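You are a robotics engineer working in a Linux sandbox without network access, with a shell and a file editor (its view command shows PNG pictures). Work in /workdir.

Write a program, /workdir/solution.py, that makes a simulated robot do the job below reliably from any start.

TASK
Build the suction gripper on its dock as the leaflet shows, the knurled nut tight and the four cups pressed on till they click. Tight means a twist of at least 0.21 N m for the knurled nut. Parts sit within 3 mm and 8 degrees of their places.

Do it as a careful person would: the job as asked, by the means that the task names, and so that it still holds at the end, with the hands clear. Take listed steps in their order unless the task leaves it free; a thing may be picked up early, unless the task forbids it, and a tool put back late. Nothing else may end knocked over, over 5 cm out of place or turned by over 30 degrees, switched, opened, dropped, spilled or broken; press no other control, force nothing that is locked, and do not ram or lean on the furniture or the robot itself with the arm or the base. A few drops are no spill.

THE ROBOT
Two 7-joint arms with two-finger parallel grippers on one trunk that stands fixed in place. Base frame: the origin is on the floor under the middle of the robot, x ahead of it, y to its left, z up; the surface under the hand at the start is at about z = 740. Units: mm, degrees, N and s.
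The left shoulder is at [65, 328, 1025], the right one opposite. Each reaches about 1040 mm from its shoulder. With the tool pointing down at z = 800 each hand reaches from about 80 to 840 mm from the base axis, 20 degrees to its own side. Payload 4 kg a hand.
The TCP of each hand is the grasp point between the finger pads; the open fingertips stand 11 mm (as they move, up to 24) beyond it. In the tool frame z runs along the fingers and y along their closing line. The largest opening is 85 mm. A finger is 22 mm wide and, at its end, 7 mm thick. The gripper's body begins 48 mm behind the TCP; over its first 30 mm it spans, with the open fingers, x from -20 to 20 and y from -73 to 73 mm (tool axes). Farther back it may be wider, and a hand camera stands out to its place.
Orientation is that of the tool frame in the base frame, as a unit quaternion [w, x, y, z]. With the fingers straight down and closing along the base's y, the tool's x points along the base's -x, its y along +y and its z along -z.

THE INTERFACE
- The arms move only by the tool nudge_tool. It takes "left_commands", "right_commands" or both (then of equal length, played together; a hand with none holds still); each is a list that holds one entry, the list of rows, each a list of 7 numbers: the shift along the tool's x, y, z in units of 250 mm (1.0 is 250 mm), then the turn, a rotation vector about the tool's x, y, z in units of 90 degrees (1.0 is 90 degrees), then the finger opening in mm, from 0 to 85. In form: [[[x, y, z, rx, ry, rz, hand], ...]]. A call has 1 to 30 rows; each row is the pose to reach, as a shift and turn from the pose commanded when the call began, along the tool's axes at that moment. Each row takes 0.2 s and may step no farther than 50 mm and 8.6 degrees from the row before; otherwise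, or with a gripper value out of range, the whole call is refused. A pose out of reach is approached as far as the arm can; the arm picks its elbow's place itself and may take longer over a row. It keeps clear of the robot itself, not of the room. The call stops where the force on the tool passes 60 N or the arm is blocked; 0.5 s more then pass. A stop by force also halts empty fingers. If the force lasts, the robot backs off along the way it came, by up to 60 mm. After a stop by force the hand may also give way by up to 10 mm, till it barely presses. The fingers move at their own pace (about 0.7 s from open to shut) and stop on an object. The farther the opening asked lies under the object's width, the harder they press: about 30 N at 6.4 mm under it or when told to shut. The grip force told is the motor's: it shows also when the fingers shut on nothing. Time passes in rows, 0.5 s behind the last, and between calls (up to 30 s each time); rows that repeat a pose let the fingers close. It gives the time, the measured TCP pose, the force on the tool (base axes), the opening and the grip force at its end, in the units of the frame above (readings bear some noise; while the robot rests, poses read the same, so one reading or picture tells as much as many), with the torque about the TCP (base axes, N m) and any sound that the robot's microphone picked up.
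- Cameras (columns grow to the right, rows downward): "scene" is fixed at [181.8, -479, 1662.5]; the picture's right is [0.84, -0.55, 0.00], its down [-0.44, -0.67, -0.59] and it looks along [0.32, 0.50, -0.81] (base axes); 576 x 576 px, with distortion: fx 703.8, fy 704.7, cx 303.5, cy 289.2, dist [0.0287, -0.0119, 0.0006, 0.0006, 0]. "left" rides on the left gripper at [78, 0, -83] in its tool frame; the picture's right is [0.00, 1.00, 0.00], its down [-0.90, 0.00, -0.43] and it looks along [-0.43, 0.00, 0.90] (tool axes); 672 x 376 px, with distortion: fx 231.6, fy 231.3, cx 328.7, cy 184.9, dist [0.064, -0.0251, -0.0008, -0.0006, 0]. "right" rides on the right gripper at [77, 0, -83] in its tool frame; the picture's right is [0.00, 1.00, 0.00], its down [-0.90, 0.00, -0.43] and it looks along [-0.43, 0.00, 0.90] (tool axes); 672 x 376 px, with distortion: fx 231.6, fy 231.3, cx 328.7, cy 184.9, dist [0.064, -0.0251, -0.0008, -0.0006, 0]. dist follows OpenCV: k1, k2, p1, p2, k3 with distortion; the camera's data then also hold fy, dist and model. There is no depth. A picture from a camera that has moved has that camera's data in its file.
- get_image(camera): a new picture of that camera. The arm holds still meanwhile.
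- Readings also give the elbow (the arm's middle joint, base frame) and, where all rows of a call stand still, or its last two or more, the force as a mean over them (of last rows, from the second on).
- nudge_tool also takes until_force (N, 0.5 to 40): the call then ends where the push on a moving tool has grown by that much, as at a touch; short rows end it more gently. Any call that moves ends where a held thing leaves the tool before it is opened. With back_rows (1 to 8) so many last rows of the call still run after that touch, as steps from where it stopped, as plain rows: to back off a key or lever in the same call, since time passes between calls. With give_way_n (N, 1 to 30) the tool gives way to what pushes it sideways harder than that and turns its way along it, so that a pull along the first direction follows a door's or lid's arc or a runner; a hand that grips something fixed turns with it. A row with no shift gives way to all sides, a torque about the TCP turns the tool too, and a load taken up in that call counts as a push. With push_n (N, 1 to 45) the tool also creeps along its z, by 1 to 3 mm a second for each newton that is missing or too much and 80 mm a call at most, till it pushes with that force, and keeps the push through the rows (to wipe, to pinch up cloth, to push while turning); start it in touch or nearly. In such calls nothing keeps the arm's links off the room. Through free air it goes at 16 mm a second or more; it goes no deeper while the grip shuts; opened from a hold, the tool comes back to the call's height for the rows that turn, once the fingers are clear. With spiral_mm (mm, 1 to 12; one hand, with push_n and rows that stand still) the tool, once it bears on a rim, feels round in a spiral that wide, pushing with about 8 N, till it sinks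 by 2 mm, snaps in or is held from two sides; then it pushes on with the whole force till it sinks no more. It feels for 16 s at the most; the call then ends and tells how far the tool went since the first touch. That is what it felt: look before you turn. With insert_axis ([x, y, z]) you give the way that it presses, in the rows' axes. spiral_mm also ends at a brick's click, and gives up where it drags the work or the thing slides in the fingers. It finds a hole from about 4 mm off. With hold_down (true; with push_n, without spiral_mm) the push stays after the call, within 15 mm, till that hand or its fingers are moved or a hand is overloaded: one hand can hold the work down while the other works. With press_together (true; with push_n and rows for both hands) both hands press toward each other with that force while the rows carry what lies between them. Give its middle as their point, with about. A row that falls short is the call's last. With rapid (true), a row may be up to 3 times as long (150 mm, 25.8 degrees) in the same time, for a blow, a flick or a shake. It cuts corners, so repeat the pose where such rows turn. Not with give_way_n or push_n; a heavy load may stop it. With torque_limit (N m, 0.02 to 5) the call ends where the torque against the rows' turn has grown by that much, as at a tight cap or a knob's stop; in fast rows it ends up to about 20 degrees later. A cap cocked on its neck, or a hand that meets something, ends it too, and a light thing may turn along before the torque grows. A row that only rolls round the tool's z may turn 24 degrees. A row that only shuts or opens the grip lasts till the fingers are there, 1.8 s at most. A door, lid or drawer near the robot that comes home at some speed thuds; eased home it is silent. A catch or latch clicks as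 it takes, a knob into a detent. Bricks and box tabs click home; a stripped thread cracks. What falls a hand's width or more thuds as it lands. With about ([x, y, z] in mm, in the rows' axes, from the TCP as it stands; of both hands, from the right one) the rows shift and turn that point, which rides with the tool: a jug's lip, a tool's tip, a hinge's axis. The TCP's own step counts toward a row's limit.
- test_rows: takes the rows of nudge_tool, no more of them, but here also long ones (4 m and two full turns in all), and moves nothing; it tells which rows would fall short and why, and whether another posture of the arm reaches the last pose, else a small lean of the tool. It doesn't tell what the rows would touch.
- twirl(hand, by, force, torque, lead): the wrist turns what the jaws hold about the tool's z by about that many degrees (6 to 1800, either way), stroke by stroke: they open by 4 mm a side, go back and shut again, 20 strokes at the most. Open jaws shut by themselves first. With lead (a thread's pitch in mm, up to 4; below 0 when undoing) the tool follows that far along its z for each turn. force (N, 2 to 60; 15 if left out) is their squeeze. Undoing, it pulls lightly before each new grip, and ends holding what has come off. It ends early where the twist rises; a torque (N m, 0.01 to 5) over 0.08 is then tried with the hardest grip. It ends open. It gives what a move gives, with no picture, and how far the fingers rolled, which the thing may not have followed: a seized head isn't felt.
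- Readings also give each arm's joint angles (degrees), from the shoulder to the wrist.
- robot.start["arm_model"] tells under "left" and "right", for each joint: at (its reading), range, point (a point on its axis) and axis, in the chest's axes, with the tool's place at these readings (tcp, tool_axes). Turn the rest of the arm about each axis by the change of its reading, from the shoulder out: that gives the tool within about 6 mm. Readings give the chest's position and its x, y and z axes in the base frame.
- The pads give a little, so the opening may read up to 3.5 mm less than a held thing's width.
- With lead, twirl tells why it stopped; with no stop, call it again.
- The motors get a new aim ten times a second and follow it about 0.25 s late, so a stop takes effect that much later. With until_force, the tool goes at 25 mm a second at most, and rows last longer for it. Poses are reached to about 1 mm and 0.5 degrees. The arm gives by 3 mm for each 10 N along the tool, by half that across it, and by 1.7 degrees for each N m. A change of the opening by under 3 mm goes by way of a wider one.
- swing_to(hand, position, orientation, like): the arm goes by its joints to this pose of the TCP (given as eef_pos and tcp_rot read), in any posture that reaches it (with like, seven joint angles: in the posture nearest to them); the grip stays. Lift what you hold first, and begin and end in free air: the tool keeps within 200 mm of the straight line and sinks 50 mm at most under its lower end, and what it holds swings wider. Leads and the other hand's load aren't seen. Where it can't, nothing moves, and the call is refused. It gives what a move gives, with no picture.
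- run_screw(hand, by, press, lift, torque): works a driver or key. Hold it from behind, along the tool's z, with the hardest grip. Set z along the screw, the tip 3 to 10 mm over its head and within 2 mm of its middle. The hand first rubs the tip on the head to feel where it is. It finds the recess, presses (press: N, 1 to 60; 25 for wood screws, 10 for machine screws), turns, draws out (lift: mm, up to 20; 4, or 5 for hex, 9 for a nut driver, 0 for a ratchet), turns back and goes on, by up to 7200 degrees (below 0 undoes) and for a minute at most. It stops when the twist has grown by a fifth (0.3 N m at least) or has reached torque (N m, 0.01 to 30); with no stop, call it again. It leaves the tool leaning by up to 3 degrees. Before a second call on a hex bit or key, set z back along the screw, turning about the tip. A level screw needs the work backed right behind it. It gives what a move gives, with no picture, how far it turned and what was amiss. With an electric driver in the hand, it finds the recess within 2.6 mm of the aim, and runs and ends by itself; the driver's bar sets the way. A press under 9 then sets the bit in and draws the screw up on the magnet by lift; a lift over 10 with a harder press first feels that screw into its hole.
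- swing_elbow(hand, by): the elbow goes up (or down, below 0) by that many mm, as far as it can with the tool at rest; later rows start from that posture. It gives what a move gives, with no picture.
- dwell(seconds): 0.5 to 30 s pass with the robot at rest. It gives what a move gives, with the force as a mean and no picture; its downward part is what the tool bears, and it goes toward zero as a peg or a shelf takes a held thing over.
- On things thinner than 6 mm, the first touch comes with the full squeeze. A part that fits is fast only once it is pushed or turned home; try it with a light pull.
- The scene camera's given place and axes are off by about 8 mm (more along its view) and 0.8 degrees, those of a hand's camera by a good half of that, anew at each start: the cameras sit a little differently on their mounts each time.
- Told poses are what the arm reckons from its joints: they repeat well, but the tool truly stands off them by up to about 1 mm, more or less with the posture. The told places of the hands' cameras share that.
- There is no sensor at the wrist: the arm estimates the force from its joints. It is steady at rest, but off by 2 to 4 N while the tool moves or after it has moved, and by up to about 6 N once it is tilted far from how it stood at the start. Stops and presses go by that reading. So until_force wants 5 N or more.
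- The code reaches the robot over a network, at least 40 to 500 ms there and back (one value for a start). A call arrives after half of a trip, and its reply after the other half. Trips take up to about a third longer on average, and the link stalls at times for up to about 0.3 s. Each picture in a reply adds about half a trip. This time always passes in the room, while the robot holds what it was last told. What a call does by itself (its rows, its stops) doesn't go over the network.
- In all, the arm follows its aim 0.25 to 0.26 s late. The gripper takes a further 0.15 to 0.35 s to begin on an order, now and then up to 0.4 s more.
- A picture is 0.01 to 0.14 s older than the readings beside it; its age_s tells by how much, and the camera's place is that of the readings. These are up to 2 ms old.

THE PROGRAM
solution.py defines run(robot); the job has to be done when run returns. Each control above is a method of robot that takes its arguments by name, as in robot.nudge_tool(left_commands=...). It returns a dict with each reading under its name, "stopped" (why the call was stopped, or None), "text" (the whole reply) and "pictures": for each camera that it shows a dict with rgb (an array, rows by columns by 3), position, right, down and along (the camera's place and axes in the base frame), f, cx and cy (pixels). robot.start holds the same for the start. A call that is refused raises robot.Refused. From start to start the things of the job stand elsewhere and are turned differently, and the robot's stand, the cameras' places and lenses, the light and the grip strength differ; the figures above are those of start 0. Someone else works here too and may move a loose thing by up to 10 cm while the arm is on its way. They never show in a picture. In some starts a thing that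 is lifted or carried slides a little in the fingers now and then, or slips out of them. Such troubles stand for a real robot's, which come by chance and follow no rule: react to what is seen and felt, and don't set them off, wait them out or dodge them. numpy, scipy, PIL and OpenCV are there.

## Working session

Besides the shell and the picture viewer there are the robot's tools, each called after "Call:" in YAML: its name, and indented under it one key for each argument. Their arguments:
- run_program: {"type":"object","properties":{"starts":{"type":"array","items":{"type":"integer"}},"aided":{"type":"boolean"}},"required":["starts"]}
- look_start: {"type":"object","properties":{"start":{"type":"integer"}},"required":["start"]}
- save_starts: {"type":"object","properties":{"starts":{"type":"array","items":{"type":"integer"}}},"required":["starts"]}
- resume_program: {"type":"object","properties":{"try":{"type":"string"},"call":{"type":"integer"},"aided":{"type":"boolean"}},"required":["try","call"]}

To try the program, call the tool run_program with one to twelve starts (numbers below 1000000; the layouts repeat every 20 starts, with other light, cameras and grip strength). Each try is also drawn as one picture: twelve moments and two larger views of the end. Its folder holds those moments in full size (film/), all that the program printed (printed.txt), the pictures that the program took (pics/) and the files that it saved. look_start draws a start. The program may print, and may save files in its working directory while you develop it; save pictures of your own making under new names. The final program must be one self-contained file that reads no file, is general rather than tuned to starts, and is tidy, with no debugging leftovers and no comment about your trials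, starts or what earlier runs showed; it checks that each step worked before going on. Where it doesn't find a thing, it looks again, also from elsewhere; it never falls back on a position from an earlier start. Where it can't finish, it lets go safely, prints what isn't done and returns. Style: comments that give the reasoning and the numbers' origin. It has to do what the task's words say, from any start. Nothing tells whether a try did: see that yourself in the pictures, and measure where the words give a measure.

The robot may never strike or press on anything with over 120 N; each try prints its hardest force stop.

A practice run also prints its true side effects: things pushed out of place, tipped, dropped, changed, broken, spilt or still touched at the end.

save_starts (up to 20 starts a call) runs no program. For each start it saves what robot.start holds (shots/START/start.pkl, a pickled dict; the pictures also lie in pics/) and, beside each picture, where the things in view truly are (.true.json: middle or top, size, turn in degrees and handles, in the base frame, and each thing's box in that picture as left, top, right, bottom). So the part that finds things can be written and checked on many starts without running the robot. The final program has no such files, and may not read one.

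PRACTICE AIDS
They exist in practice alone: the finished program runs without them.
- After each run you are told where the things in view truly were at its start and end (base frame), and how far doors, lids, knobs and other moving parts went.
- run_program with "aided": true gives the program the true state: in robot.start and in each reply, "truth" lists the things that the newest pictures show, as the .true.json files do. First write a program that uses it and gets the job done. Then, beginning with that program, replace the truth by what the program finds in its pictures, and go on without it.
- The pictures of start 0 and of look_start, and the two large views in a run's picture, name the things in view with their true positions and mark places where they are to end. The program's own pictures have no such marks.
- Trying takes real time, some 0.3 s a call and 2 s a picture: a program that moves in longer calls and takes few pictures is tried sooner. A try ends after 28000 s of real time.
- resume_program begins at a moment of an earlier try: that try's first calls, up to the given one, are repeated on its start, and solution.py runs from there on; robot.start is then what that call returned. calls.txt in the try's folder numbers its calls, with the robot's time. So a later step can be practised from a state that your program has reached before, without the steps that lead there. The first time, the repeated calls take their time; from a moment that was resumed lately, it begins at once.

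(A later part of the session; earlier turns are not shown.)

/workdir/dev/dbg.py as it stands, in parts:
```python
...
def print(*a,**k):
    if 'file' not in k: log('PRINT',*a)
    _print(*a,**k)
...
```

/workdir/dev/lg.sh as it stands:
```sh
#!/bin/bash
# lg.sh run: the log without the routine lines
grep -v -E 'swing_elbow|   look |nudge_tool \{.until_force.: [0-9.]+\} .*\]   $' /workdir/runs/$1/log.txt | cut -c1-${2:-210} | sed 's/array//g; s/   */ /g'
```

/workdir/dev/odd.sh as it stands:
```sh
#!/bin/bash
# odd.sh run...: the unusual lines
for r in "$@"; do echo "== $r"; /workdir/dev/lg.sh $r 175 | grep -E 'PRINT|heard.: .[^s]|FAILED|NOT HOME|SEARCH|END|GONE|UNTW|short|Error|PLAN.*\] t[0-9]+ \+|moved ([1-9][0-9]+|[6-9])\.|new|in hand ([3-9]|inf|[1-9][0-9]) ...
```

```bash
cd /workdir && dev/odd.sh 019_start34 019_start35 019_start28 019_start20; for r in 34 35 28 20; do grep -c snap runs/019_start$r/log.txt; grep twirl runs/019_start$r/log.txt | cut -c1-420 | tail -1; done
```

```text
== 019_start34
 78.7 c25 PLAN r filter [542.1 -2. 759. ] t0 c1.5/1.5 y0 l0 w16 tip7.0 -> [300. -75.] t0 +0.0 y0 l0 (3.5s)
 100.1 c28 PLAN r filter [541.5 -3.7 759. ] t0 c1.0/1.0 y0 l0 w16 tip7.0 -> [300. -75.] t0 +0.0 y0 l0 (0.4s)
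 197.6 c69 PLAN l cup [604.9 172.2 757.9] t82 c4.5/5.1 y89 l-45 w41 tip24.0 -> [475. 250.] t0 +0.0 y80 l37 (4.8s)
 212.1 c72 PLAN l cup [605.2 174.7 757.9] t82 c3.7/4.4 y91 l-45 w41 tip24.0 -> [475. 250.] t0 +0.0 y80 l37 (0.1s)
1063.7 c299 PLAN r cup [ 670.7 -269.1 757.8] t180 c5.3/6.4 y-140 l-45 w36 tip24.4 -> [325. -50.] t82 +0.0 y-80 l53 (3.9s)
1075.9 c302 PLAN r cup [ 671.6 -267.5 757.8] t180 c4.5/5.6 y-140 l-45 w36 tip24.4 -> [325. -50.] t82 +0.0 y-80 l53 (0.7s)
1099.0 c312 PLAN r cup [328.4 -49.4 757.9] t82 c3.9/4.8 y-79 l-27 w41 tip26.4 -> [ 325. -100.] t0 +0.0 y-80 l55 (0.2s)
1104.1 c314 PLAN r cup [327.7 -50.7 757.9] t82 c3.5/4.4 y-79 l-27 w41 tip26.4 -> [ 325. -100.] t0 +0.0 y-80 l55 (0.1s)
1172.7 c344 PRINT The gripper is built.
1172.7 c344 END real 1359 cpu 118
== 019_start35
 70.6 c24 PLAN l sleeve [804.1 52.8 763. ] t0 c3.3/3.8 y0 l21 w50 tip25.5 -> [450. 300.] t0 +0.0 y40 l21 (10.3s)
 96.7 c27 PLAN l sleeve [803.7 53.9 763. ] t0 c2.6/3.1 y0 l21 w50 tip25.5 -> [450. 300.] t0 +0.0 y40 l21 (3.7s)
 115.6 c34 in hand 3.4 [-0.2 0.1 1. -0.2 0. ] 0.71 [-0.3 0.1 1.5 -0.2 0. ] 0.72 
 184.1 c68 PLAN l stem [720.2 125.6 765. ] t0 c1.6/1.6 y20 l3 w14 tip18.0 -> [525. 325.] t0 +0.0 y20 l3 (5.5s)
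 193.1 c70 PLAN l stem [720.1 125.8 765. ] t0 c1.1/1.1 y20 l3 w14 tip18.0 -> [525. 325.] t0 +0.0 y20 l3 (0.8s)
 211.9 c80 PLAN l cup [696.6 48.6 757.8] t0 c2.3/2.6 y0 l3 w41 tip21.8 -> [ 450. -100.] t0 +0.0 y0 l3 (6.7s)
 223.9 c82 PLAN l cup [696.8 47.5 757.8] t0 c1.6/1.9 y0 l3 w41 tip21.8 -> [ 450. -100.] t0 +0.0 y0 l3 (1.4s)
 243.3 c92 PLAN l cup [779.3 195.3 757.8] t0 c2.7/2.7 y0 l9 w41 tip21.9 -> [450. 250.] t0 +0.0 y20 l9 (4.1s)
 252.9 c94 PLAN l cup [779.6 196.8 757.8] t0 c2.1/2.2 y0 l9 w41 tip21.9 -> [450. 250.] t0 +0.0 y20 l9 (1.2s)
 273.7 c104 PLAN l nut [788.5 153.1 747.3] t0 c3.5/3.6 y20 l15 w31 tip6.7 -> [425. 25.] t0 +0.0 y0 l15 (2.4s)
 281.8 c106 PLAN l nut [788.8 153.6 747.3] t0 c2.9/3.0 y20 l15 w31 tip6.7 -> [425. 25.] t0 +0.0 y0 l15 (1.1s)
 402.6 c165 PLAN r filter [ 617.7 -253.4 749. ] t0 c2.1/2.6 y-90 l0 w16 tip3.0 -> [425. 150.] t0 +0.0 y-20 l0 (6.1s)
 410.6 c167 PLAN r filter [ 617.9 -253.3 749. ] t0 c1.9/2.4 y-90 l0 w16 tip3.0 -> [425. 150.] t0 +0.0 y-20 l0 (0.4s)
 458.6 c191 PLAN r filter [796.8 -39.1 749. ] t0 c3.9/4.3 y0 l21 w16 tip7.7 -> [425. 150.] t0 +0.0 y20 l21 (4.0s)
 471.4 c194 PLAN r filter [797.6 -41.5 749. ] t0 c3.1/3.5 y0 l21 w16 tip7.7 -> [425. 150.] t0 +0.0 y20 l21 (1.6s)
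 979.1 c360 PLAN l cup [512. 27.1 757.8] t180 c5.1/6.0 y-180 l-45 w36 tip24.4 -> [525. 325.] t82 +0.0 y-120 l53 (5.0s)
 998.5 c365 PLAN l cup [506.7 29.2 757.8] t180 c4.3/5.1 y-180 l-45 w36 tip24.4 -> [525. 325.] t82 +0.0 y-120 l53 (0.7s)
1013.7 c371 in hand 3.2 [ 0.3 -0.1 1.2 0.4 0. ] 0.49 [ 0.5 -0.1 2.1 0. 0. ] 0.52 
1020.4 c375 PLAN l cup [523.9 322.2 757.9] t82 c3.9/4.6 y-120 l-33 w41 tip25.5 -> [525. 375.] t0 +0.0 y-100 l49 (2.6s)
1027.6 c377 PLAN l cup [521.6 319.8 757.9] t82 c3.5/4.2 y-120 l-33 w41 tip25.5 -> [525. 375.] t0 +0.0 y-100 l49 (0.1s)
1039.6 c383 in hand 3.2 [-0.1 0.1 0.4 0.5 -0. ] 0.48 [ 0.2 0. 1.4 0.1 -0. ] 0.59 
1090.9 c410 PRINT The gripper is built.
1090.9 c410 END real 1199 cpu 165
== 019_start28
 75.5 c24 PLAN l stem [558.4 48.6 765. ] t0 c1.2/1.2 y0 l-3 w14 tip18.0 -> [525. 325.] t0 +0.0 y0 l-3 (4.6s)
 97.5 c27 PLAN l stem [557.2 47.8 765. ] t0 c0.7/0.7 y0 l-3 w14 tip18.0 -> [525. 325.] t0 +0.0 y0 l-3 (0.6s)
 179.2 c65 PLAN l filter [519.8 -31.9 749. ] t0 c1.4/1.4 y-80 l0 w16 tip3.0 -> [300. -75.] t0 +0.0 y-80 l0 (3.7s)
 190.2 c68 PLAN l filter [519.1 -31.2 749. ] t0 c0.8/0.8 y-80 l0 w16 tip3.0 -> [300. -75.] t0 +0.0 y-80 l0 (0.5s)
 207.5 c78 PLAN l stem [397.3 64.1 765. ] t0 c1.0/1.0 y-40 l0 w14 tip17.0 -> [325. 175.] t0 +0.0 y-40 l0 (2.9s)
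 213.0 c80 PLAN l stem [396. 64. 765.] t0 c0.2/0.2 y-40 l0 w14 tip17.0 -> [325. 175.] t0 +0.0 y-40 l0 (0.4s)
 881.2 c323 PRINT The gripper is built.
 881.2 c323 END real 1023 cpu 118
== 019_start20
 88.0 c24 PLAN l stem [487. 75.8 765. ] t0 c0.8/0.8 y-50 l0 w14 tip17.0 -> [325. 0.] t0 +0.0 y-60 l0 (3.8s)
 107.6 c27 PLAN l stem [485.9 75.3 765. ] t0 c0.2/0.2 y-50 l0 w14 tip17.0 -> [325. 0.] t0 +0.0 y-60 l0 (0.4s)
 121.1 c34 in hand 4.6 [ 1.2 -0.2 0.3 1.9 -0. ] 0.30 [ 0.1 -0.2 3.6 0.1 -0. ] 0.45 
 185.7 c61 now ring [395.4 416. 749.4] tilt 0.0 yaw -0.0 m1.33 moved 50.3 
 185.7 c61 GONE ring [380.4 368. 749.4] tilt 0.0 yaw 0.0 m1.25 
 185.7 c61 PRINT Trying again: the ring is not in the fingers as planned.
 215.4 c73 in hand 5.4 [ 0.8 -0.3 1.1 -0.4 0. ] 0.28 [-0.4 -0.2 4.2 0.1 0. ] 0.42 
 231.8 c81 PLAN l filter [573.8 110.5 749. ] t0 c1.0/1.0 y10 l0 w16 tip3.0 -> [550. 400.] t0 +0.0 y0 l0 (3.9s)
 238.5 c83 PLAN l filter [574.4 110.3 749. ] t0 c0.7/0.7 y10 l0 w16 tip3.0 -> [550. 400.] t0 +0.0 y0 l0 (0.6s)
 556.9 c227 NOT HOME stem 9.289521098552521 [-0.18 0.02 9.29 0.81] 
 957.1 c325 PRINT The gripper is built.
 957.1 c325 END real 1075 cpu 126
4
 966.9 c253       twirl {'by': 1080} [487.7  50.1 919.1] F [0.3 2.5 1.6] gap 47.2 j [  6  43 -49  83  34  70 141] {'fingers rolled': 320.0, 'strokes': 4} the twist at the wrist rose to the torque asked for ['stopped: the twist at the wrist rose to the torque asked for']
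4
 883.9 c311       twirl {'by': 1080} [636.6 150.5 914.6] F [-0.4  2.3 -0.4] gap 46.3 j [15 46 -4 62  2 72 10] {'fingers rolled': 594.0, 'strokes': 6} the twist at the wrist rose to the torque asked for ['stopped: the twist at the wrist rose to the torque asked for']
4
 735.4 c253       twirl {'by': 1080} [486.9  49.6 914.4] F [ 0.  -0.8 -0.4] gap 45.2 j [ 25  36 -15  83  10  63  25] {'fingers rolled': 553.0, 'strokes': 6} the twist at the wrist rose to the torque asked for ['stopped: the twist at the wrist rose to the torque asked for']
4
 800.5 c257       twirl {'by': 1080} [487.3 150.3 913.3] F [ 1.9 -1.4  0.1] gap 45.2 j [  7  31 -24  94  15  59  54] {'fingers rolled': 450.0, 'strokes': 5} the twist at the wrist rose to the torque asked for ['stopped: the twist at the wrist rose to the torque asked for']
```

View /workdir/runs/019_start34/film.png

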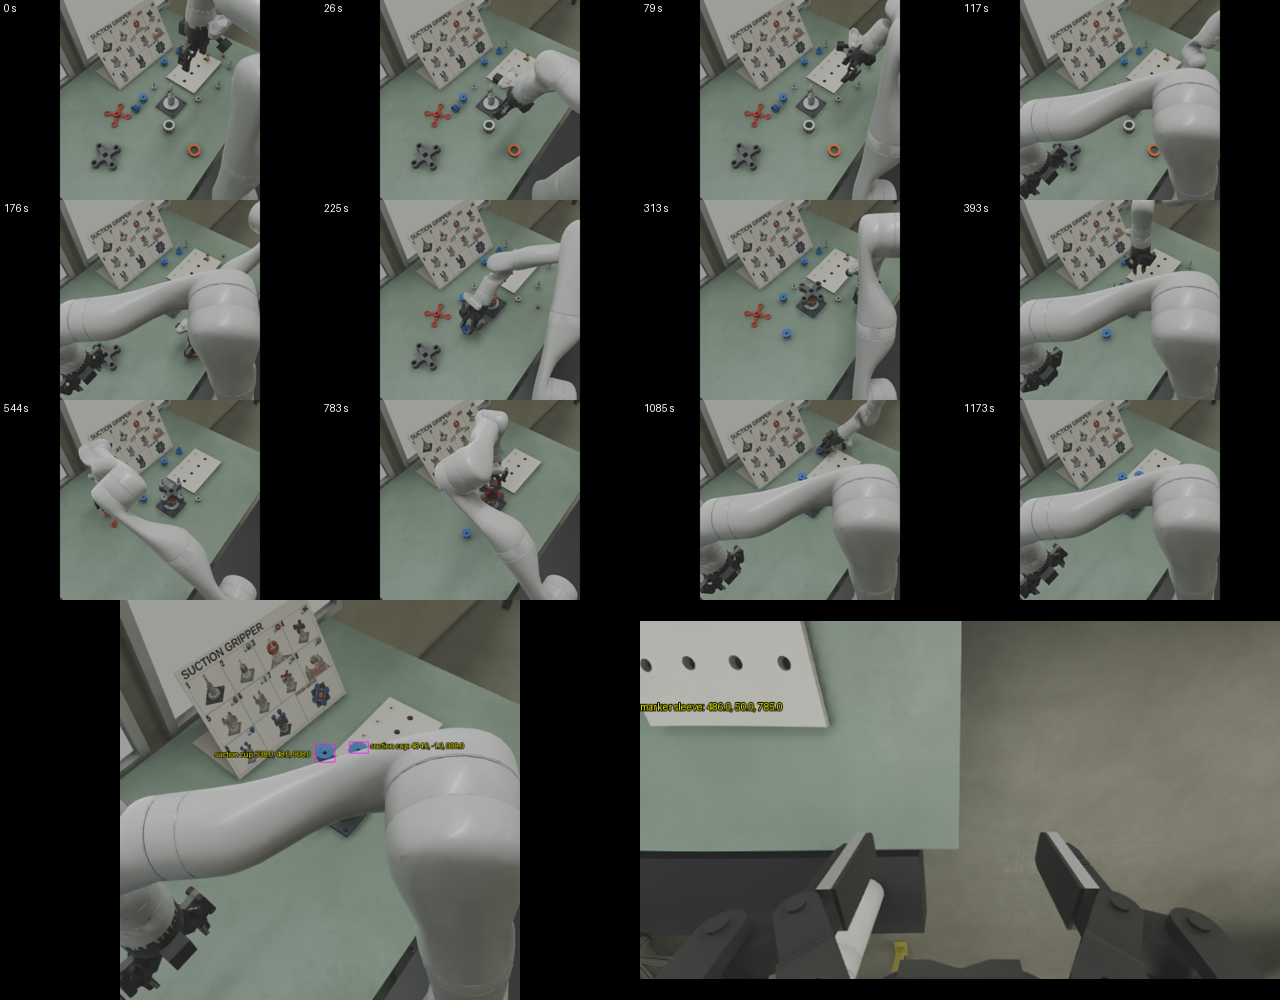

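```bash
cd /workdir && dev/lg.sh 019_start20 190 | awk '$1>500 && $1<620' | head -70; python3 -c "
import numpy as np
"; grep twirl runs/019_start34/log.txt | cut -c1-250
```

```text
 504.5 c202 in hand 1.2 [ 0.1 -0.3 0.1 -0.2 0. ] 0.32 [ 0.2 -0.4 0.1 -0.3 0. ] 0.33 
 509.6 c204 in hand 1.1 [ 0.2 -0. 0. 0.5 0. ] 0.43 [0.1 0. 0.1 0.2 0. ] 0.43 
 509.6 c204 seat (([434.9, 150.1, 851.6]), ([0.3, 0.1, 0.1]), 'yaw -0.0 twist 0.1') s0.51
 514.1 c206 lower stem off [0.85 0.35 1.59]
 517.9 c209 seat (([435. , 150.1, 851.8]), ([-0. , 0.1, 0.3]), 'yaw -0.2 twist -0.1') s0.54
 517.9 c209 HOME stem -0.28344677776444704 [ 0.34 0.43 -0.28 0.56] 
 517.9 c209 ==== STEP 10 ('stem', 3, 111.5, 120) real 603
 517.9 c209 PLAN r stem [ 750.3 -192.6 765. ] t0 c2.5/2.9 y10 l12 w14 tip19.2 -> port 3 +0.0 y10 l12 (0.6s)
 527.6 c212 now stem [ 749.9 -192.1 765. ] tilt 0.0 yaw 0.0 m1.49 moved 0.6 
 527.6 c212 PLAN r stem [ 749.9 -192.1 765. ] t0 c1.8/2.2 y10 l12 w14 tip19.2 -> port 3 +0.0 y10 l12 (0.4s)
 536.1 c216 in hand 0.7 [ 0.1 -0.1 0. 0.1 0. ] 0.36 [ 0.3 -0.1 0. -0.7 -0. ] 0.42 
 543.3 c219 in hand 1.1 [-0.3 0. -0. 0.7 0. ] 0.56 [ 0. 0. -0.7 0.2 0. ] 0.58 
 543.3 c219 seat (([488.3, 98.8, 851.4]), ([ 1.4, 0.9, -0.1]), 'yaw 0.0 twist 0.2') s0.58
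 548.2 c221 lower stem off [0.3 0.11 1.76]
 551.8 c224 seat (([488.6, 99.1, 851.5]), ([ 0.4, 0.4, -0. ]), 'yaw 0.1 twist 0.0') s0.62
 551.8 c224 HOME stem -2.019209636245005 [-0.07 -0.03 -2.02 0.61] 
 551.8 c224 CHECK
 556.9 c227 seat (([487.9, 99.1, 851.7]), ([-1. , -0.1, 0.2]), 'yaw -0.0 twist -0.1') s0.68
 556.9 c227 HOME stem -0.15760893279469604 [ 0.19 -0.3 -0.16 0.7 ] 
 556.9 c227 seat (([435.9, 151.1, 851.9]), ([-0.2, 0. , 0.4]), 'yaw -0.0 twist -0.0') s0.68
 556.9 c227 NOT HOME stem 9.289521098552521 [-0.18 0.02 9.29 0.81] 
 556.9 c227 seat (([488.1, 203.1, 851.7]), ([0.1, 0.1, 0.2]), 'yaw -0.1 twist -0.1') s0.68
 556.9 c227 HOME stem 1.722944318399888 [-0.61 -0.44 1.72 0.7 ] 
 556.9 c227 seat (([540. , 151.1, 851.6]), ([-0.2, 0.2, 0.1]), 'yaw -0.0 twist -0.0') s0.69
 556.9 c227 HOME stem 2.2694264505713306 [-1.02 -0.41 2.27 0.78] 
 556.9 c227 ==== STEP 11 ('retainer', None, 128, 162) real 650
 556.9 c227 PLAN l retainer [593.6 258.2 748.8] t0 c1.5/2.0 y10 l0 w28 tip6.2 -> port None +0.0 y45 l0 (0.0s)
 571.4 c231 now retainer [592.4 256.9 748.8] tilt 0.0 yaw 54.3 m1.44 moved 1.8 
 571.4 c231 PLAN l retainer [592.4 256.9 748.8] t0 c0.9/1.4 y9 l0 w28 tip6.2 -> port None +0.0 y45 l0 (0.0s)
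 580.0 c235 in hand 0.5 [-0.3 -0.2 0.2 0.4 0.1] 0.55 [-0.3 -0.2 0.3 0.5 0.1] 0.55 
 586.0 c238 in hand 0.6 [-0.1 -0. 0. 0. 0.1] 0.64 [-0.1 -0. 0. 0. 0.1] 0.64 
 586.0 c238 seat (([488.2, 150.6, 868.1]), ([ 0.1, -0.4, 0.1]), 'yaw -0.2 twist -0.4') s0.48
 593.2 c240 lower retainer off [-0.03 0.22 0.15]
 596.8 c243 seat (([488. , 150.6, 867.9]), ([-0.4, 0.1, -0.1]), 'yaw 0.0 twist -0.4') s0.44
 596.8 c243 HOME retainer -0.5551060853124806 [ 0.37 0.29 -0.56 0.55] 
 596.8 c243 ==== STEP 12 ('nut', None, 145.7, 162) real 694
 596.8 c243 PLAN l nut [385. 216.3 747.3] t0 c1.6/1.8 y90 l0 w31 tip3.3 -> port None +0.0 y50 l0 (0.1s)
 603.5 c246 now nut [385.1 217.7 747.3] tilt 0.0 yaw -0.0 m1.38 moved 1.4 
 603.5 c246 PLAN l nut [385.1 217.7 747.3] t0 c0.9/1.0 y90 l0 w31 tip3.3 -> port None +0.0 y50 l0 (0.1s)
 611.1 c250 in hand 0.7 [-0.3 -0. -0.2 -0.3 0. ] 0.33 [-0.2 -0. -0.2 -0.5 -0. ] 0.32 
 615.6 c252 in hand 0.9 [-0.2 0. 0.1 -0.1 -0. ] 0.46 [-0.1 0.1 0. -0. -0. ] 0.44 
 615.6 c252 seat (([488.1, 150.5, 885.2]), ([ 0.1, -0. , -0.5]), 'yaw 0.1 twist -0.6') s0.39
 619.9 c254 lower nut off [-0.25 0.11 10.51]
 658.6 c248       twirl {'by': 1080} [487.5  50.3 918.9] F [-0.2 -0.1  1.1] gap 47.2 j [  2  46 -57  84  39  71 166] {'fingers rolled': 900.0, 'strokes': 6}  
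 719.7 c249       twirl {'by': 1080} [487.3  50.9 916.9] F [0.  0.9 1.9] gap 46.8 j [  2  46 -57  83  39  72 167] {'fingers rolled': 720.0, 'strokes': 5}  
 782.7 c250       twirl {'by': 1080} [487.7  50.3 915.3] F [0.8 1.3 0.7] gap 46.4 j [  3  46 -57  83  39  72 167] {'fingers rolled': 720.0, 'strokes': 5}  
 854.8 c251       twirl {'by': 1080} [487.4  50.1 915.8] F [-0.1  0.7  0.8] gap 46.4 j [  3  46 -57  83  40  72 166] {'fingers rolled': 720.0, 'strokes': 6}  
 922.6 c252       twirl {'by': 1080} [486.8  51.2 917.4] F [0.6 1.  2.3] gap 47.2 j [  3  46 -57  83  39  72 166] {'fingers rolled': 720.0, 'strokes': 5}  
 966.9 c253       twirl {'by': 1080} [487.7  50.1 919.1] F [0.3 2.5 1.6] gap 47.2 j [  6  43 -49  83  34  70 141] {'fingers rolled': 320.0, 'strokes': 4} the twist at the wrist rose to the torque asked for ['stopped: the twist at the wrist rose to th
```

```bash
cd /workdir && for r in runs/019* runs/018* runs/017* runs/016* runs/015*; do echo "== $r"; grep -B3 twirl $r/log.txt | grep -E 'twirl|lower nut|until_force' | tail -9 | sed 's/   */ /g' | cut -c1-175; done
```

```text
== runs/019_start20
 619.9 c254 nudge_tool {'until_force': 8.0} [488. 150.8 923.1] F [ 1.9 -0.9 2. ] gap 30.8 j [ 27 28 7 94 -5 59 -69] 
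 619.9 c254 lower nut off [-0.25 0.11 10.51]
 686.5 c255 twirl {'by': 1080} [487.5 150. 917.5] F [ 1.3 -0.6 -0.9] gap 46.4 j [-13 43 -62 92 39 69 173] {'fingers rolled': 1000.0, 'strokes': 6} 
 746.5 c256 twirl {'by': 1080} [487.1 150. 914.6] F [ 2.2 0.1 -1.1] gap 45.2 j [-13 43 -61 93 40 68 173] {'fingers rolled': 720.0, 'strokes': 5} 
 800.5 c257 twirl {'by': 1080} [487.3 150.3 913.3] F [ 1.9 -1.4 0.1] gap 45.2 j [ 7 31 -24 94 15 59 54] {'fingers rolled': 450.0, 'strokes': 5} the twist at the wrist rose to 
== runs/019_start28
 545.5 c250 nudge_tool {'until_force': 8.0} [487.4 49.7 922.1] F [-1.3 -1.7 1.9] gap 29.9 j [37 33 7 84 -5 62 10] 
 545.5 c250 lower nut off [-0.37 -0.46 9.7 ]
 609.2 c251 twirl {'by': 1080} [486.6 50.2 918.7] F [ 0.1 -0.7 -0.1] gap 45.2 j [ 4 45 -54 83 37 72 168] {'fingers rolled': 910.0, 'strokes': 6} 
 670.2 c252 twirl {'by': 1080} [487. 49.5 916.3] F [-0.6 1.1 0.5] gap 45.2 j [ 4 46 -55 83 39 72 167] {'fingers rolled': 720.0, 'strokes': 5} 
 735.4 c253 twirl {'by': 1080} [486.9 49.6 914.4] F [ 0. -0.8 -0.4] gap 45.2 j [ 25 36 -15 83 10 63 25] {'fingers rolled': 553.0, 'strokes': 6} the twist at the wrist rose to 
== runs/019_start34
 594.4 c247 nudge_tool {'until_force': 8.0} [487.4 50.5 922.5] F [1.5 0.5 4. ] gap 30.8 j [ 24 34 -14 84 9 63 10] 
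 594.4 c247 lower nut off [ 0.46 -0.58 10.01]
 658.6 c248 twirl {'by': 1080} [487.5 50.3 918.9] F [-0.2 -0.1 1.1] gap 47.2 j [ 2 46 -57 84 39 71 166] {'fingers rolled': 900.0, 'strokes': 6} 
 719.7 c249 twirl {'by': 1080} [487.3 50.9 916.9] F [0. 0.9 1.9] gap 46.8 j [ 2 46 -57 83 39 72 167] {'fingers rolled': 720.0, 'strokes': 5} 
 782.7 c250 twirl {'by': 1080} [487.7 50.3 915.3] F [0.8 1.3 0.7] gap 46.4 j [ 3 46 -57 83 39 72 167] {'fingers rolled': 720.0, 'strokes': 5} 
 854.8 c251 twirl {'by': 1080} [487.4 50.1 915.8] F [-0.1 0.7 0.8] gap 46.4 j [ 3 46 -57 83 40 72 166] {'fingers rolled': 720.0, 'strokes': 6} 
 922.6 c252 twirl {'by': 1080} [486.8 51.2 917.4] F [0.6 1. 2.3] gap 47.2 j [ 3 46 -57 83 39 72 166] {'fingers rolled': 720.0, 'strokes': 5} 
 966.9 c253 twirl {'by': 1080} [487.7 50.1 919.1] F [0.3 2.5 1.6] gap 47.2 j [ 6 43 -49 83 34 70 141] {'fingers rolled': 320.0, 'strokes': 4} the twist at the wrist rose to th
== runs/019_start35
 693.2 c308 nudge_tool {'until_force': 8.0} [637.3 149.5 922.8] F [0.2 3.8 1.9] gap 30.8 j [ 12 47 -12 59 8 75 28] 
 693.2 c308 lower nut off [ 0.12 -1.11 9.82]
 757.4 c309 twirl {'by': 1080} [636.6 150.2 919.1] F [-1.2 0.8 0.9] gap 47.2 j [ 0 52 -42 60 32 78 165] {'fingers rolled': 870.0, 'strokes': 6} 
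 817.9 c310 twirl {'by': 1080} [638. 150.9 916.7] F [-1.7 1. 0.2] gap 46.8 j [ 0 52 -42 59 32 79 166] {'fingers rolled': 720.0, 'strokes': 5} 
 883.9 c311 twirl {'by': 1080} [636.6 150.5 914.6] F [-0.4 2.3 -0.4] gap 46.3 j [15 46 -4 62 2 72 10] {'fingers rolled': 594.0, 'strokes': 6} the twist at the wrist rose to th
== runs/018_start14
== runs/018_start15
== runs/018_start17
 846.9 c336 nudge_tool {'until_force': 8.0} [487. 0.5 923.1] F [-0.3 -0.2 0.7] gap 30.0 j [ 49 38 21 77 -14 68 -27] 
 846.9 c336 lower nut off [-0.59 -0.35 9.19]
 910.5 c337 twirl {'by': 1080} [487. 0.4 916.3] F [0.3 2. 0. ] gap 45.6 j [ 61 42 44 78 -31 72 -175] {'fingers rolled': 880.0, 'strokes': 6} 
 971.7 c338 twirl {'by': 1080} [487.7 0.5 911.4] F [1.1 2.4 1.1] gap 45.6 j [ 60 42 42 79 -30 70 -175] {'fingers rolled': 720.0, 'strokes': 5} 
1046.2 c339 twirl {'by': 1080} [486.9 0.5 907. ] F [ 1.8 2.1 -0.7] gap 45.2 j [ 58 41 36 80 -25 67 -164] {'fingers rolled': 705.0, 'strokes': 6} 
1068.7 c340 twirl {'by': 1080} [487.6 0.3 907.4] F [ 1.1 1.5 -0.1] gap 45.2 j [ 33 38 -8 78 6 64 -11] {'fingers rolled': 1.0, 'strokes': 2} the twist at the wrist rose to the 
== runs/018_start8
== runs/017_start11
 545.2 c215 nudge_tool {'until_force': 8.0} [488. -50.1 922.9] F [ 2.1 -2.2 2.3] gap 30.0 j [ 35 33 4 84 -2 63 -32] 
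 545.2 c215 lower nut off [ 0.51 0.06 10.2 ]
 610.6 c216 twirl {'by': 1080} [487.4 -50. 919.3] F [1.4 0.1 2.2] gap 45.1 j [ 64 41 54 86 -34 70 -175] {'fingers rolled': 890.0, 'strokes': 6} 
 672.8 c217 twirl {'by': 1080} [486.9 -49.9 916. ] F [-0.1 -2.4 0.6] gap 45.1 j [ 64 42 54 86 -34 69 -175] {'fingers rolled': 720.0, 'strokes': 5} 
 739.5 c218 twirl {'by': 1080} [487.4 -49.8 914.6] F [ 0.4 -1.5 -0.6] gap 45.5 j [33 34 -1 85 2 60 -5] {'fingers rolled': 578.0, 'strokes': 6} the twist at the wrist rose to t
== runs/017_start12
 724.4 c289 nudge_tool {'until_force': 8.0} [586.7 149.9 922.1] F [ 3.7 -2. 0.3] gap 30.8 j [16 39 -4 73 3 67 19] 
 724.4 c289 lower nut off [ 0.36 -0.62 9.43]
 789.8 c290 twirl {'by': 1080} [587. 149.9 919.9] F [ 1.1 0.6 -1.1] gap 47.1 j [ -4 48 -47 72 35 74 168] {'fingers rolled': 890.0, 'strokes': 6} 
 850.5 c291 twirl {'by': 1080} [586.8 150.3 917.7] F [ 1.5 -0.7 0.4] gap 47.1 j [ -5 48 -48 72 35 74 168] {'fingers rolled': 720.0, 'strokes': 5} 
 918.3 c292 twirl {'by': 1080} [585.7 150.6 916.4] F [ 1. -0.4 -0.9] gap 46.4 j [16 40 -4 73 2 67 4] {'fingers rolled': 587.0, 'strokes': 6} the twist at the wrist rose to the
== runs/017_start13
 734.7 c309 nudge_tool {'until_force': 8.0} [587.3 -49.6 922.9] F [-0.4 2.5 2.3] gap 30.8 j [ 35 45 15 62 -11 74 -21] 
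 734.7 c309 lower nut off [-0.55 0.19 9.83]
 798.8 c310 twirl {'by': 1080} [587.1 -49.6 920.5] F [0.8 2.1 0.1] gap 46.8 j [ 44 48 36 63 -26 77 -162] {'fingers rolled': 870.0, 'strokes': 6} 
 859.7 c311 twirl {'by': 1080} [587.1 -49.5 917.9] F [-0.6 2.1 -0.7] gap 45.6 j [ 44 47 35 64 -26 75 -162] {'fingers rolled': 720.0, 'strokes': 5} 
 926.7 c312 twirl {'by': 1080} [586.7 -49.6 916.9] F [0.9 0.2 0.6] gap 46.5 j [24 46 -9 62 7 73 7] {'fingers rolled': 578.0, 'strokes': 6} the twist at the wrist rose to the t
== runs/017_start14
== runs/017_start15
== runs/017_start16
 879.6 c319 nudge_tool {'until_force': 8.0} [490.5 95.5 922.2] F [ 0.5 -1.6 1.7] gap 30.1 j [34 31 9 89 -5 60 26] 
 879.6 c319 lower nut off [0.51 0.01 9.78]
 944.0 c320 twirl {'by': 1080} [486.5 100.3 919.6] F [ 0.1 -0.2 0.5] gap 45.5 j [ -5 43 -57 88 37 69 171] {'fingers rolled': 900.0, 'strokes': 6} 
1005.0 c321 twirl {'by': 1080} [486.3 100.3 918.4] F [-0.3 -0.7 0.9] gap 45.5 j [ -4 44 -58 88 38 71 170] {'fingers rolled': 720.0, 'strokes': 5} 
1081.6 c322 twirl {'by': 1080} [486.4 99.4 917.2] F [-0.2 -1. 2.7] gap 45.2 j [ 10 35 -29 88 18 62 72] {'fingers rolled': 552.0, 'strokes': 7} the twist at the wrist rose to t
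== runs/017_start18
 683.8 c256 nudge_tool {'until_force': 8.0} [537.5 49.7 922. ] F [2.7 1.5 0.6] gap 30.8 j [33 39 4 74 -3 67 22] 
 683.8 c256 lower nut off [ 0.29 -0.65 9.58]
 748.2 c257 twirl {'by': 1080} [537.3 50.1 919.4] F [1.5 1.2 1.4] gap 46.4 j [ 6 48 -49 74 35 73 166] {'fingers rolled': 890.0, 'strokes': 6} 
 808.5 c258 twirl {'by': 1080} [537.3 50.1 916.9] F [1.4 1.1 1.5] gap 45.5 j [ 5 48 -50 74 36 73 165] {'fingers rolled': 720.0, 'strokes': 5} 
 871.2 c259 twirl {'by': 1080} [536.5 50.8 914.5] F [0.9 1.5 0.6] gap 46.0 j [ 5 49 -51 74 37 74 164] {'fingers rolled': 720.0, 'strokes': 5} 
 930.6 c260 twirl {'by': 1080} [536.6 51. 915.4] F [0.6 3.2 1.3] gap 46.9 j [ 23 40 -11 75 7 66 20] {'fingers rolled': 373.0, 'strokes': 5} the twist at the wrist rose to the 
== runs/017_start19
 643.4 c262 nudge_tool {'until_force': 8.0} [487.3 49.1 922.2] F [-1.3 -2.8 2. ] gap 30.8 j [39 33 9 84 -6 63 22] 
 643.4 c262 lower nut off [-0.47 -0.95 9.26]
 708.6 c263 twirl {'by': 1080} [487.5 49.5 921.3] F [ 0.1 -1.8 -1.3] gap 47.2 j [ 4 44 -54 83 36 71 168] {'fingers rolled': 900.0, 'strokes': 6} 
 768.8 c264 twirl {'by': 1080} [487.2 49.6 920.8] F [ 0.3 -1. -0.1] gap 47.2 j [ 4 45 -56 83 38 71 167] {'fingers rolled': 720.0, 'strokes': 5} 
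 835.8 c265 twirl {'by': 1080} [486.9 49.4 920.1] F [-1.3 -0.8 -1.7] gap 47.2 j [ 24 34 -16 85 10 62 26] {'fingers rolled': 547.0, 'strokes': 6} the twist at the wrist rose to
== runs/016_start10
 753.1 c296 nudge_tool {'until_force': 8.0} [636.3 99.9 921.6] F [-0.6 -1.2 1.1] gap 30.4 j [ 17 49 -12 54 9 77 23] 
 753.1 c296 lower nut off [-0.05 -0.79 9.29]
 817.6 c297 twirl {'by': 1080} [636. 99.6 918.8] F [ 1.9 -0.8 -1.5] gap 46.8 j [ 7 54 -39 54 32 81 162] {'fingers rolled': 870.0, 'strokes': 6} 
 878.7 c298 twirl {'by': 1080} [636.6 99.7 916.5] F [ 0.4 -1.2 -0.3] gap 46.4 j [ 7 54 -39 55 31 80 162] {'fingers rolled': 720.0, 'strokes': 5} 
 945.4 c299 twirl {'by': 1080} [637.4 99.5 915.1] F [-0.1 -1.8 0.1] gap 45.6 j [ 23 49 2 55 -1 76 -11] {'fingers rolled': 579.0, 'strokes': 6} the twist at the wrist rose to t
== runs/016_start12
== runs/016_start7
 735.8 c265 nudge_tool {'until_force': 8.0} [537.3 49.8 921.6] F [ 0.3 0.2 -0.3] gap 30.1 j [31 39 2 74 -1 67 10] 
 735.8 c265 lower nut off [ 0.56 -0.04 9.35]
 800.2 c266 twirl {'by': 1080} [537.2 50.2 918.2] F [ 0.1 -1.2 -0.1] gap 45.2 j [ 6 48 -49 73 35 74 166] {'fingers rolled': 900.0, 'strokes': 6} 
 860.6 c267 twirl {'by': 1080} [537.7 49.7 916.4] F [ 0.6 -0.4 -0.2] gap 45.2 j [ 6 48 -50 73 36 74 165] {'fingers rolled': 720.0, 'strokes': 5} 
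 926.1 c268 twirl {'by': 1080} [537.6 49.8 914.4] F [ 0. -0.9 -0.7] gap 45.5 j [ 23 40 -14 74 9 67 31] {'fingers rolled': 552.0, 'strokes': 6} the twist at the wrist rose to t
== runs/016_start9
 634.4 c259 nudge_tool {'until_force': 8.0} [536.1 100.4 922.1] F [ 2.2 -1.5 0.1] gap 30.0 j [25 36 -1 80 0 64 14] 
 634.4 c259 lower nut off [ 0.97 -0.71 9.25]
 697.9 c260 twirl {'by': 1080} [535.9 100.7 918.2] F [0.3 0.6 1.7] gap 45.1 j [ -2 46 -51 80 36 71 168] {'fingers rolled': 900.0, 'strokes': 6} 
 758.3 c261 twirl {'by': 1080} [536.2 100.8 915.7] F [1.5 1.8 0.8] gap 45.1 j [ -3 46 -53 80 37 71 167] {'fingers rolled': 720.0, 'strokes': 5} 
 822.4 c262 twirl {'by': 1080} [536.2 100.7 913.9] F [1.8 2.4 0.1] gap 45.1 j [ 16 37 -15 81 9 62 33] {'fingers rolled': 553.0, 'strokes': 6} the twist at the wrist rose to th
== runs/015_start1
 604.6 c245 nudge_tool {'until_force': 8.0} [586.9 -48.4 922.9] F [-0.3 3.3 0.6] gap 30.0 j [30 45 6 62 -4 74 -5] 
 604.6 c245 lower nut off [-0.59 1.04 8.79]
 669.2 c246 twirl {'by': 1080} [586. -48.7 918.9] F [0.4 0.3 0.8] gap 45.2 j [ 44 48 36 64 -27 76 -162] {'fingers rolled': 890.0, 'strokes': 6} 
 729.5 c247 twirl {'by': 1080} [585.9 -48.4 915.6] F [-0.7 -0.8 1.7] gap 45.2 j [ 44 47 35 65 -26 75 -163] {'fingers rolled': 720.0, 'strokes': 5} 
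 794.4 c248 twirl {'by': 1080} [585.5 -48.6 914.2] F [ 0.4 -0.3 0.5] gap 45.6 j [ 28 44 1 65 0 70 -31] {'fingers rolled': 553.0, 'strokes': 6} the twist at the wrist rose to t
== runs/015_start6
 827.4 c357 nudge_tool {'until_force': 8.0} [537.7 150.3 921.8] F [-0.8 1.1 2.7] gap 30.8 j [ 22 33 2 84 -2 63 -19] 
 827.4 c357 lower nut off [ 0.47 0.06 10.14]
 893.0 c358 twirl {'by': 1080} [536.6 150. 918.4] F [ 0. -0.4 -0.2] gap 47.1 j [ -8 44 -54 84 37 70 170] {'fingers rolled': 940.0, 'strokes': 6} 
 954.0 c359 twirl {'by': 1080} [537.2 150.3 916.2] F [-0.6 -0.4 -0.2] gap 47.1 j [ -9 45 -54 84 37 70 170] {'fingers rolled': 720.0, 'strokes': 5} 
1008.7 c360 twirl {'by': 1080} [536.6 150.4 915.2] F [0.8 0.7 0. ] gap 46.4 j [ -3 40 -40 84 27 65 120] {'fingers rolled': 502.0, 'strokes': 5} the twist at the wrist rose to 
```

```bash
cd /workdir && sed -n 243,258p runs/019_start34/calls.txt | cut -c1-400; cp solution.py tmp/sol_019.py; cat > solution.py <<'E'
import numpy as np,cv2
def run(robot):
    for i in range(14):
        r=robot.twirl(hand='left',by=360 if i>1 else 900,force=15,torque=0.35,lead=1.5)
        print(i,r['t'],r['left_eef_pos'],r['left_force'],r['left_moment'],r['left_finger_gap'],r.get('fingers rolled'),r.get('strokes'),r['stopped'],r.get('heard'))
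        p=robot.get_image(camera='left')
        print('   ',[(u['name'],u['centre'],u.get('turn'),u.get('yaw')) for u in p.get('truth',[]) if 'nut' in u['name']])
        if i==0: print([u for u in p.get('truth',[]) if 'nut' in u['name']])
        if 'rose to the torque' in r['text']: break
E
```

```text
243 586.5 s get_image
244 590.4 s nudge_tool
245 590.6 s get_image
246 592.6 s nudge_tool
247 594.4 s nudge_tool
248 658.6 s twirl
249 719.7 s twirl
250 782.7 s twirl
251 854.8 s twirl
252 922.6 s twirl
253 966.9 s twirl
254 968.0 s nudge_tool
255 970.1 s nudge_tool
256 970.4 s get_image
257 977.9 s nudge_tool
258 980.9 s nudge_tool
```

Call:
resume_program:
  try: "019_start34"
  call: 247
  aided: true

```text
start 34: the program ran to its end; ended at 955 s after 16 calls; force stops 0; side effects: none; picture: runs/020_start34/film.png
truly, at the start (base frame, mm): marker sleeve middle [415.0, 162.0, 763.0], turned 2.0 degrees; bumper ring middle [265.0, 180.0, 749.0], turned 59.0 degrees; manifold middle [543.0, 430.0, 756.0], turned -14.0 degrees; stem retainer middle [655.0, 251.0, 749.0], turned -62.0 degrees; bronze filter middle [451.0, -391.0, 749.0], turned 123.0 degrees; cup stem middle [619.0, 21.0, 765.0], turned 112.0 degrees; bronze filter middle [501.0, -300.0, 763.0], turned 84.0 degrees; cup stem middle [363.0, -184.0, 765.0], turned 45.0 degrees; bronze filter middle [540.0, -3.0, 759.0], turned -81.0 degrees; cup stem middle [666.0, -328.0, 765.0], turned -31.0 degrees; bronze filter middle [520.0, -333.0, 763.0], turned 17.0 degrees; cup stem middle [385.0, -338.0, 765.0], turned -170.0 degrees; knurled nut middle [399.0, -56.0, 747.0], turned 5.0 degrees; suction cup middle [603.0, 172.0, 758.0], turned -178.0 degrees; suction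 cup middle [612.0, 110.0, 758.0], turned -32.0 degrees; suction cup middle [670.0, -268.0, 758.0], turned -44.0 degrees
truly, at the end (base frame, mm): marker sleeve middle [486.0, 50.0, 785.0], turned 1.0 degrees; bumper ring middle [486.0, 50.0, 817.0], turned 59.0 degrees; manifold middle [487.0, 51.0, 844.0], turned -2.0 degrees; stem retainer middle [488.0, 51.0, 877.0], turned -93.0 degrees; cup stem middle [484.0, -1.0, 876.0], turned 112.0 degrees; cup stem middle [435.0, 52.0, 876.0], turned -31.0 degrees; cup stem middle [489.0, 103.0, 876.0], turned -173.0 degrees; knurled nut middle [487.0, 50.0, 893.0], turned -22.0 degrees; suction cup middle [473.0, 248.0, 758.0], turned -164.0 degrees; suction cup middle [612.0, 110.0, 758.0], turned -32.0 degrees; suction cup middle [670.0, -268.0, 758.0], turned -44.0 degrees; suction cup middle [679.0, -143.0, 758.0], turned 151.0 degrees; parts board middle [522.0, -205.0, 751.0], turned -90.0 degrees; gripper leaflet middle [834.0, -79.0, 873.0], turned -94.0 degrees
0 658.6 [487.2, 50.2, 919.0] [-0.2, -0.1, 1.1] [0.09, 0.0, -0.01] 47.2 900.0 6 None None
    [('knurled nut', [487.0, 50.0, 899.0], None, -176.0)]
[{'name': 'knurled nut', 'centre': [487.0, 50.0, 899.0], 'size': [31.0, 31.0, 15.0], 'yaw': -176.0, 'tilt': 0, 'foot_top_z': [891.0, 906.0]}]
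1 719.8 [487.6, 50.5, 917.4] [0.2, 1.0, 1.6] [-0.11, 0.0, -0.13] 46.8 720.0 5 None None
    [('knurled nut', [487.0, 50.0, 896.0], None, 179.0)]
2 753.5 [487.3, 50.6, 916.5] [0.4, 0.3, 0.4] [-0.02, -0.02, 0.01] 46.4 360.0 3 None None
    [('knurled nut', [487.0, 50.0, 894.0], None, 175.0)]
3 788.5 [487.7, 50.2, 914.6] [-0.5, 1.3, 2.1] [-0.14, -0.08, 0.01] 46.4 360.0 3 None None
    [('knurled nut', [487.0, 50.0, 893.0], None, -15.0)]
4 826.2 [485.9, 51.1, 915.2] [0.1, 1.2, 1.0] [-0.2, -0.05, 0.05] 47.2 360.0 3 None None
    [('knurled nut', [487.0, 50.0, 893.0], None, -18.0)]
5 869.9 [487.4, 50.1, 916.5] [0.5, 0.2, 1.7] [-0.09, 0.03, 0.03] 47.2 360.0 4 None None
    [('knurled nut', [487.0, 50.0, 893.0], None, -19.0)]
6 917.5 [487.1, 50.7, 916.9] [0.1, 1.6, 1.0] [-0.23, 0.07, 0.06] 47.2 360.0 4 None None
    [('knurled nut', [487.0, 50.0, 893.0], None, -21.0)]
7 954.5 [487.3, 50.4, 917.0] [-0.4, 0.9, 0.5] [-0.16, -0.06, -0.09] 46.8 84.0 4 the twist at the wrist rose to the torque asked for None
    [('knurled nut', [487.0, 50.0, 893.0], None, -22.0)]
```

```bash
cd /workdir && sed -i 's/force=15/force=35/; /if i==0/d' solution.py && sed -i "s/by=360 if i>1 else 900/by=1080/" solution.py && cat solution.py
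```

```text
import numpy as np,cv2
def run(robot):
    for i in range(14):
        r=robot.twirl(hand='left',by=1080,force=35,torque=0.35,lead=1.5)
        print(i,r['t'],r['left_eef_pos'],r['left_force'],r['left_moment'],r['left_finger_gap'],r.get('fingers rolled'),r.get('strokes'),r['stopped'],r.get('heard'))
        p=robot.get_image(camera='left')
        print('   ',[(u['name'],u['centre'],u.get('turn'),u.get('yaw')) for u in p.get('truth',[]) if 'nut' in u['name']])
        if 'rose to the torque' in r['text']: break
```

Call:
resume_program:
  try: "019_start34"
  call: 247
  aided: true

```text
start 34: the program ran to its end; ended at 915 s after 10 calls; force stops 0; side effects: none; picture: runs/021_start34/film.png
truly, at the start (base frame, mm): marker sleeve middle [415.0, 162.0, 763.0], turned 2.0 degrees; bumper ring middle [265.0, 180.0, 749.0], turned 59.0 degrees; manifold middle [543.0, 430.0, 756.0], turned -14.0 degrees; stem retainer middle [655.0, 251.0, 749.0], turned -62.0 degrees; bronze filter middle [451.0, -391.0, 749.0], turned 123.0 degrees; cup stem middle [619.0, 21.0, 765.0], turned 112.0 degrees; bronze filter middle [501.0, -300.0, 763.0], turned 84.0 degrees; cup stem middle [363.0, -184.0, 765.0], turned 45.0 degrees; bronze filter middle [540.0, -3.0, 759.0], turned -81.0 degrees; cup stem middle [666.0, -328.0, 765.0], turned -31.0 degrees; bronze filter middle [520.0, -333.0, 763.0], turned 17.0 degrees; cup stem middle [385.0, -338.0, 765.0], turned -170.0 degrees; knurled nut middle [399.0, -56.0, 747.0], turned 5.0 degrees; suction cup middle [603.0, 172.0, 758.0], turned -178.0 degrees; suction cup middle [612.0, 110.0, 758.0], turned -32.0 degrees; suction cup middle [670.0, -268.0, 758.0], turned -44.0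 degrees
truly, at the end (base frame, mm): marker sleeve middle [486.0, 50.0, 785.0], turned 1.0 degrees; bumper ring middle [486.0, 50.0, 817.0], turned 59.0 degrees; manifold middle [487.0, 51.0, 844.0], turned -1.0 degrees; stem retainer middle [488.0, 51.0, 877.0], turned -92.0 degrees; cup stem middle [485.0, -1.0, 876.0], turned 112.0 degrees; cup stem middle [538.0, 49.0, 876.0], turned 43.0 degrees; cup stem middle [435.0, 52.0, 876.0], turned -31.0 degrees; cup stem middle [488.0, 103.0, 876.0], turned -173.0 degrees; knurled nut middle [487.0, 50.0, 893.0], turned -21.0 degrees; suction cup middle [473.0, 248.0, 758.0], turned -164.0 degrees; suction cup middle [612.0, 110.0, 758.0], turned -32.0 degrees; suction cup middle [679.0, -143.0, 758.0], turned 151.0 degrees; parts board middle [522.0, -205.0, 751.0], turned -90.0 degrees; gripper leaflet middle [834.0, -79.0, 873.0], turned -94.0 degrees
0 660.9 [487.2, 50.0, 918.1] [0.8, 0.3, 1.4] [-0.06, 0.13, 0.11] 47.2 900.0 6 None None
    [('knurled nut', [487.0, 50.0, 899.0], None, -176.0)]
1 723.3 [487.3, 50.4, 914.6] [0.4, 1.2, 3.0] [-0.21, 0.04, 0.07] 47.2 720.0 5 None None
    [('knurled nut', [487.0, 50.0, 896.0], None, -176.0)]
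2 787.5 [490.1, 48.6, 913.1] [-0.5, 0.8, 2.9] [-0.08, -0.06, 0.03] 46.4 720.0 5 None None
    [('knurled nut', [487.0, 50.0, 893.0], None, -15.0)]
3 856.8 [488.1, 49.6, 914.3] [0.0, 1.6, 1.4] [-0.29, -0.03, 0.04] 47.2 720.0 5 None None
    [('knurled nut', [487.0, 50.0, 893.0], None, -19.0)]
4 914.9 [487.1, 50.4, 916.0] [0.6, 0.4, 0.9] [-0.13, 0.1, 0.02] 47.2 376.0 5 the twist at the wrist rose to the torque asked for None
    [('knurled nut', [487.0, 50.0, 893.0], None, -21.0)]
```

```bash
cd /workdir && cat > solution.py <<'E'
import numpy as np,cv2
def run(robot):
    def nut():
        p=robot.get_image(camera='left'); return [(u['centre'][2],u.get('yaw')) for u in p.get('truth',[]) if 'nut' in u['name']]
    def mv(deg,gap,n=2,**k):
        r=robot.nudge_tool(left_commands=[[[0,0,0,0,0,deg/90,gap]]*n],**k); return r
    def show(tag,r): print(tag,r['left_eef_pos'],r['left_force'],r['left_moment'],r['left_finger_gap'],r['left_finger_force'],r['left_joint angles'][6],r['stopped'],r.get('heard'),nut())
    r=robot.nudge_tool(left_commands=[[[0,0,0,0,0,-8*i/90,46] for i in range(1,16)]]); show('back',r)
    show('shut',mv(0,0,1)); show('rest',mv(0,0,4))
    for i in range(10): show('roll',mv(3,0,4))
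    for i in range(3): show('roll8',mv(8,0,4))
    show('open',mv(0,46,4))
E
```

```text
(no output)
```

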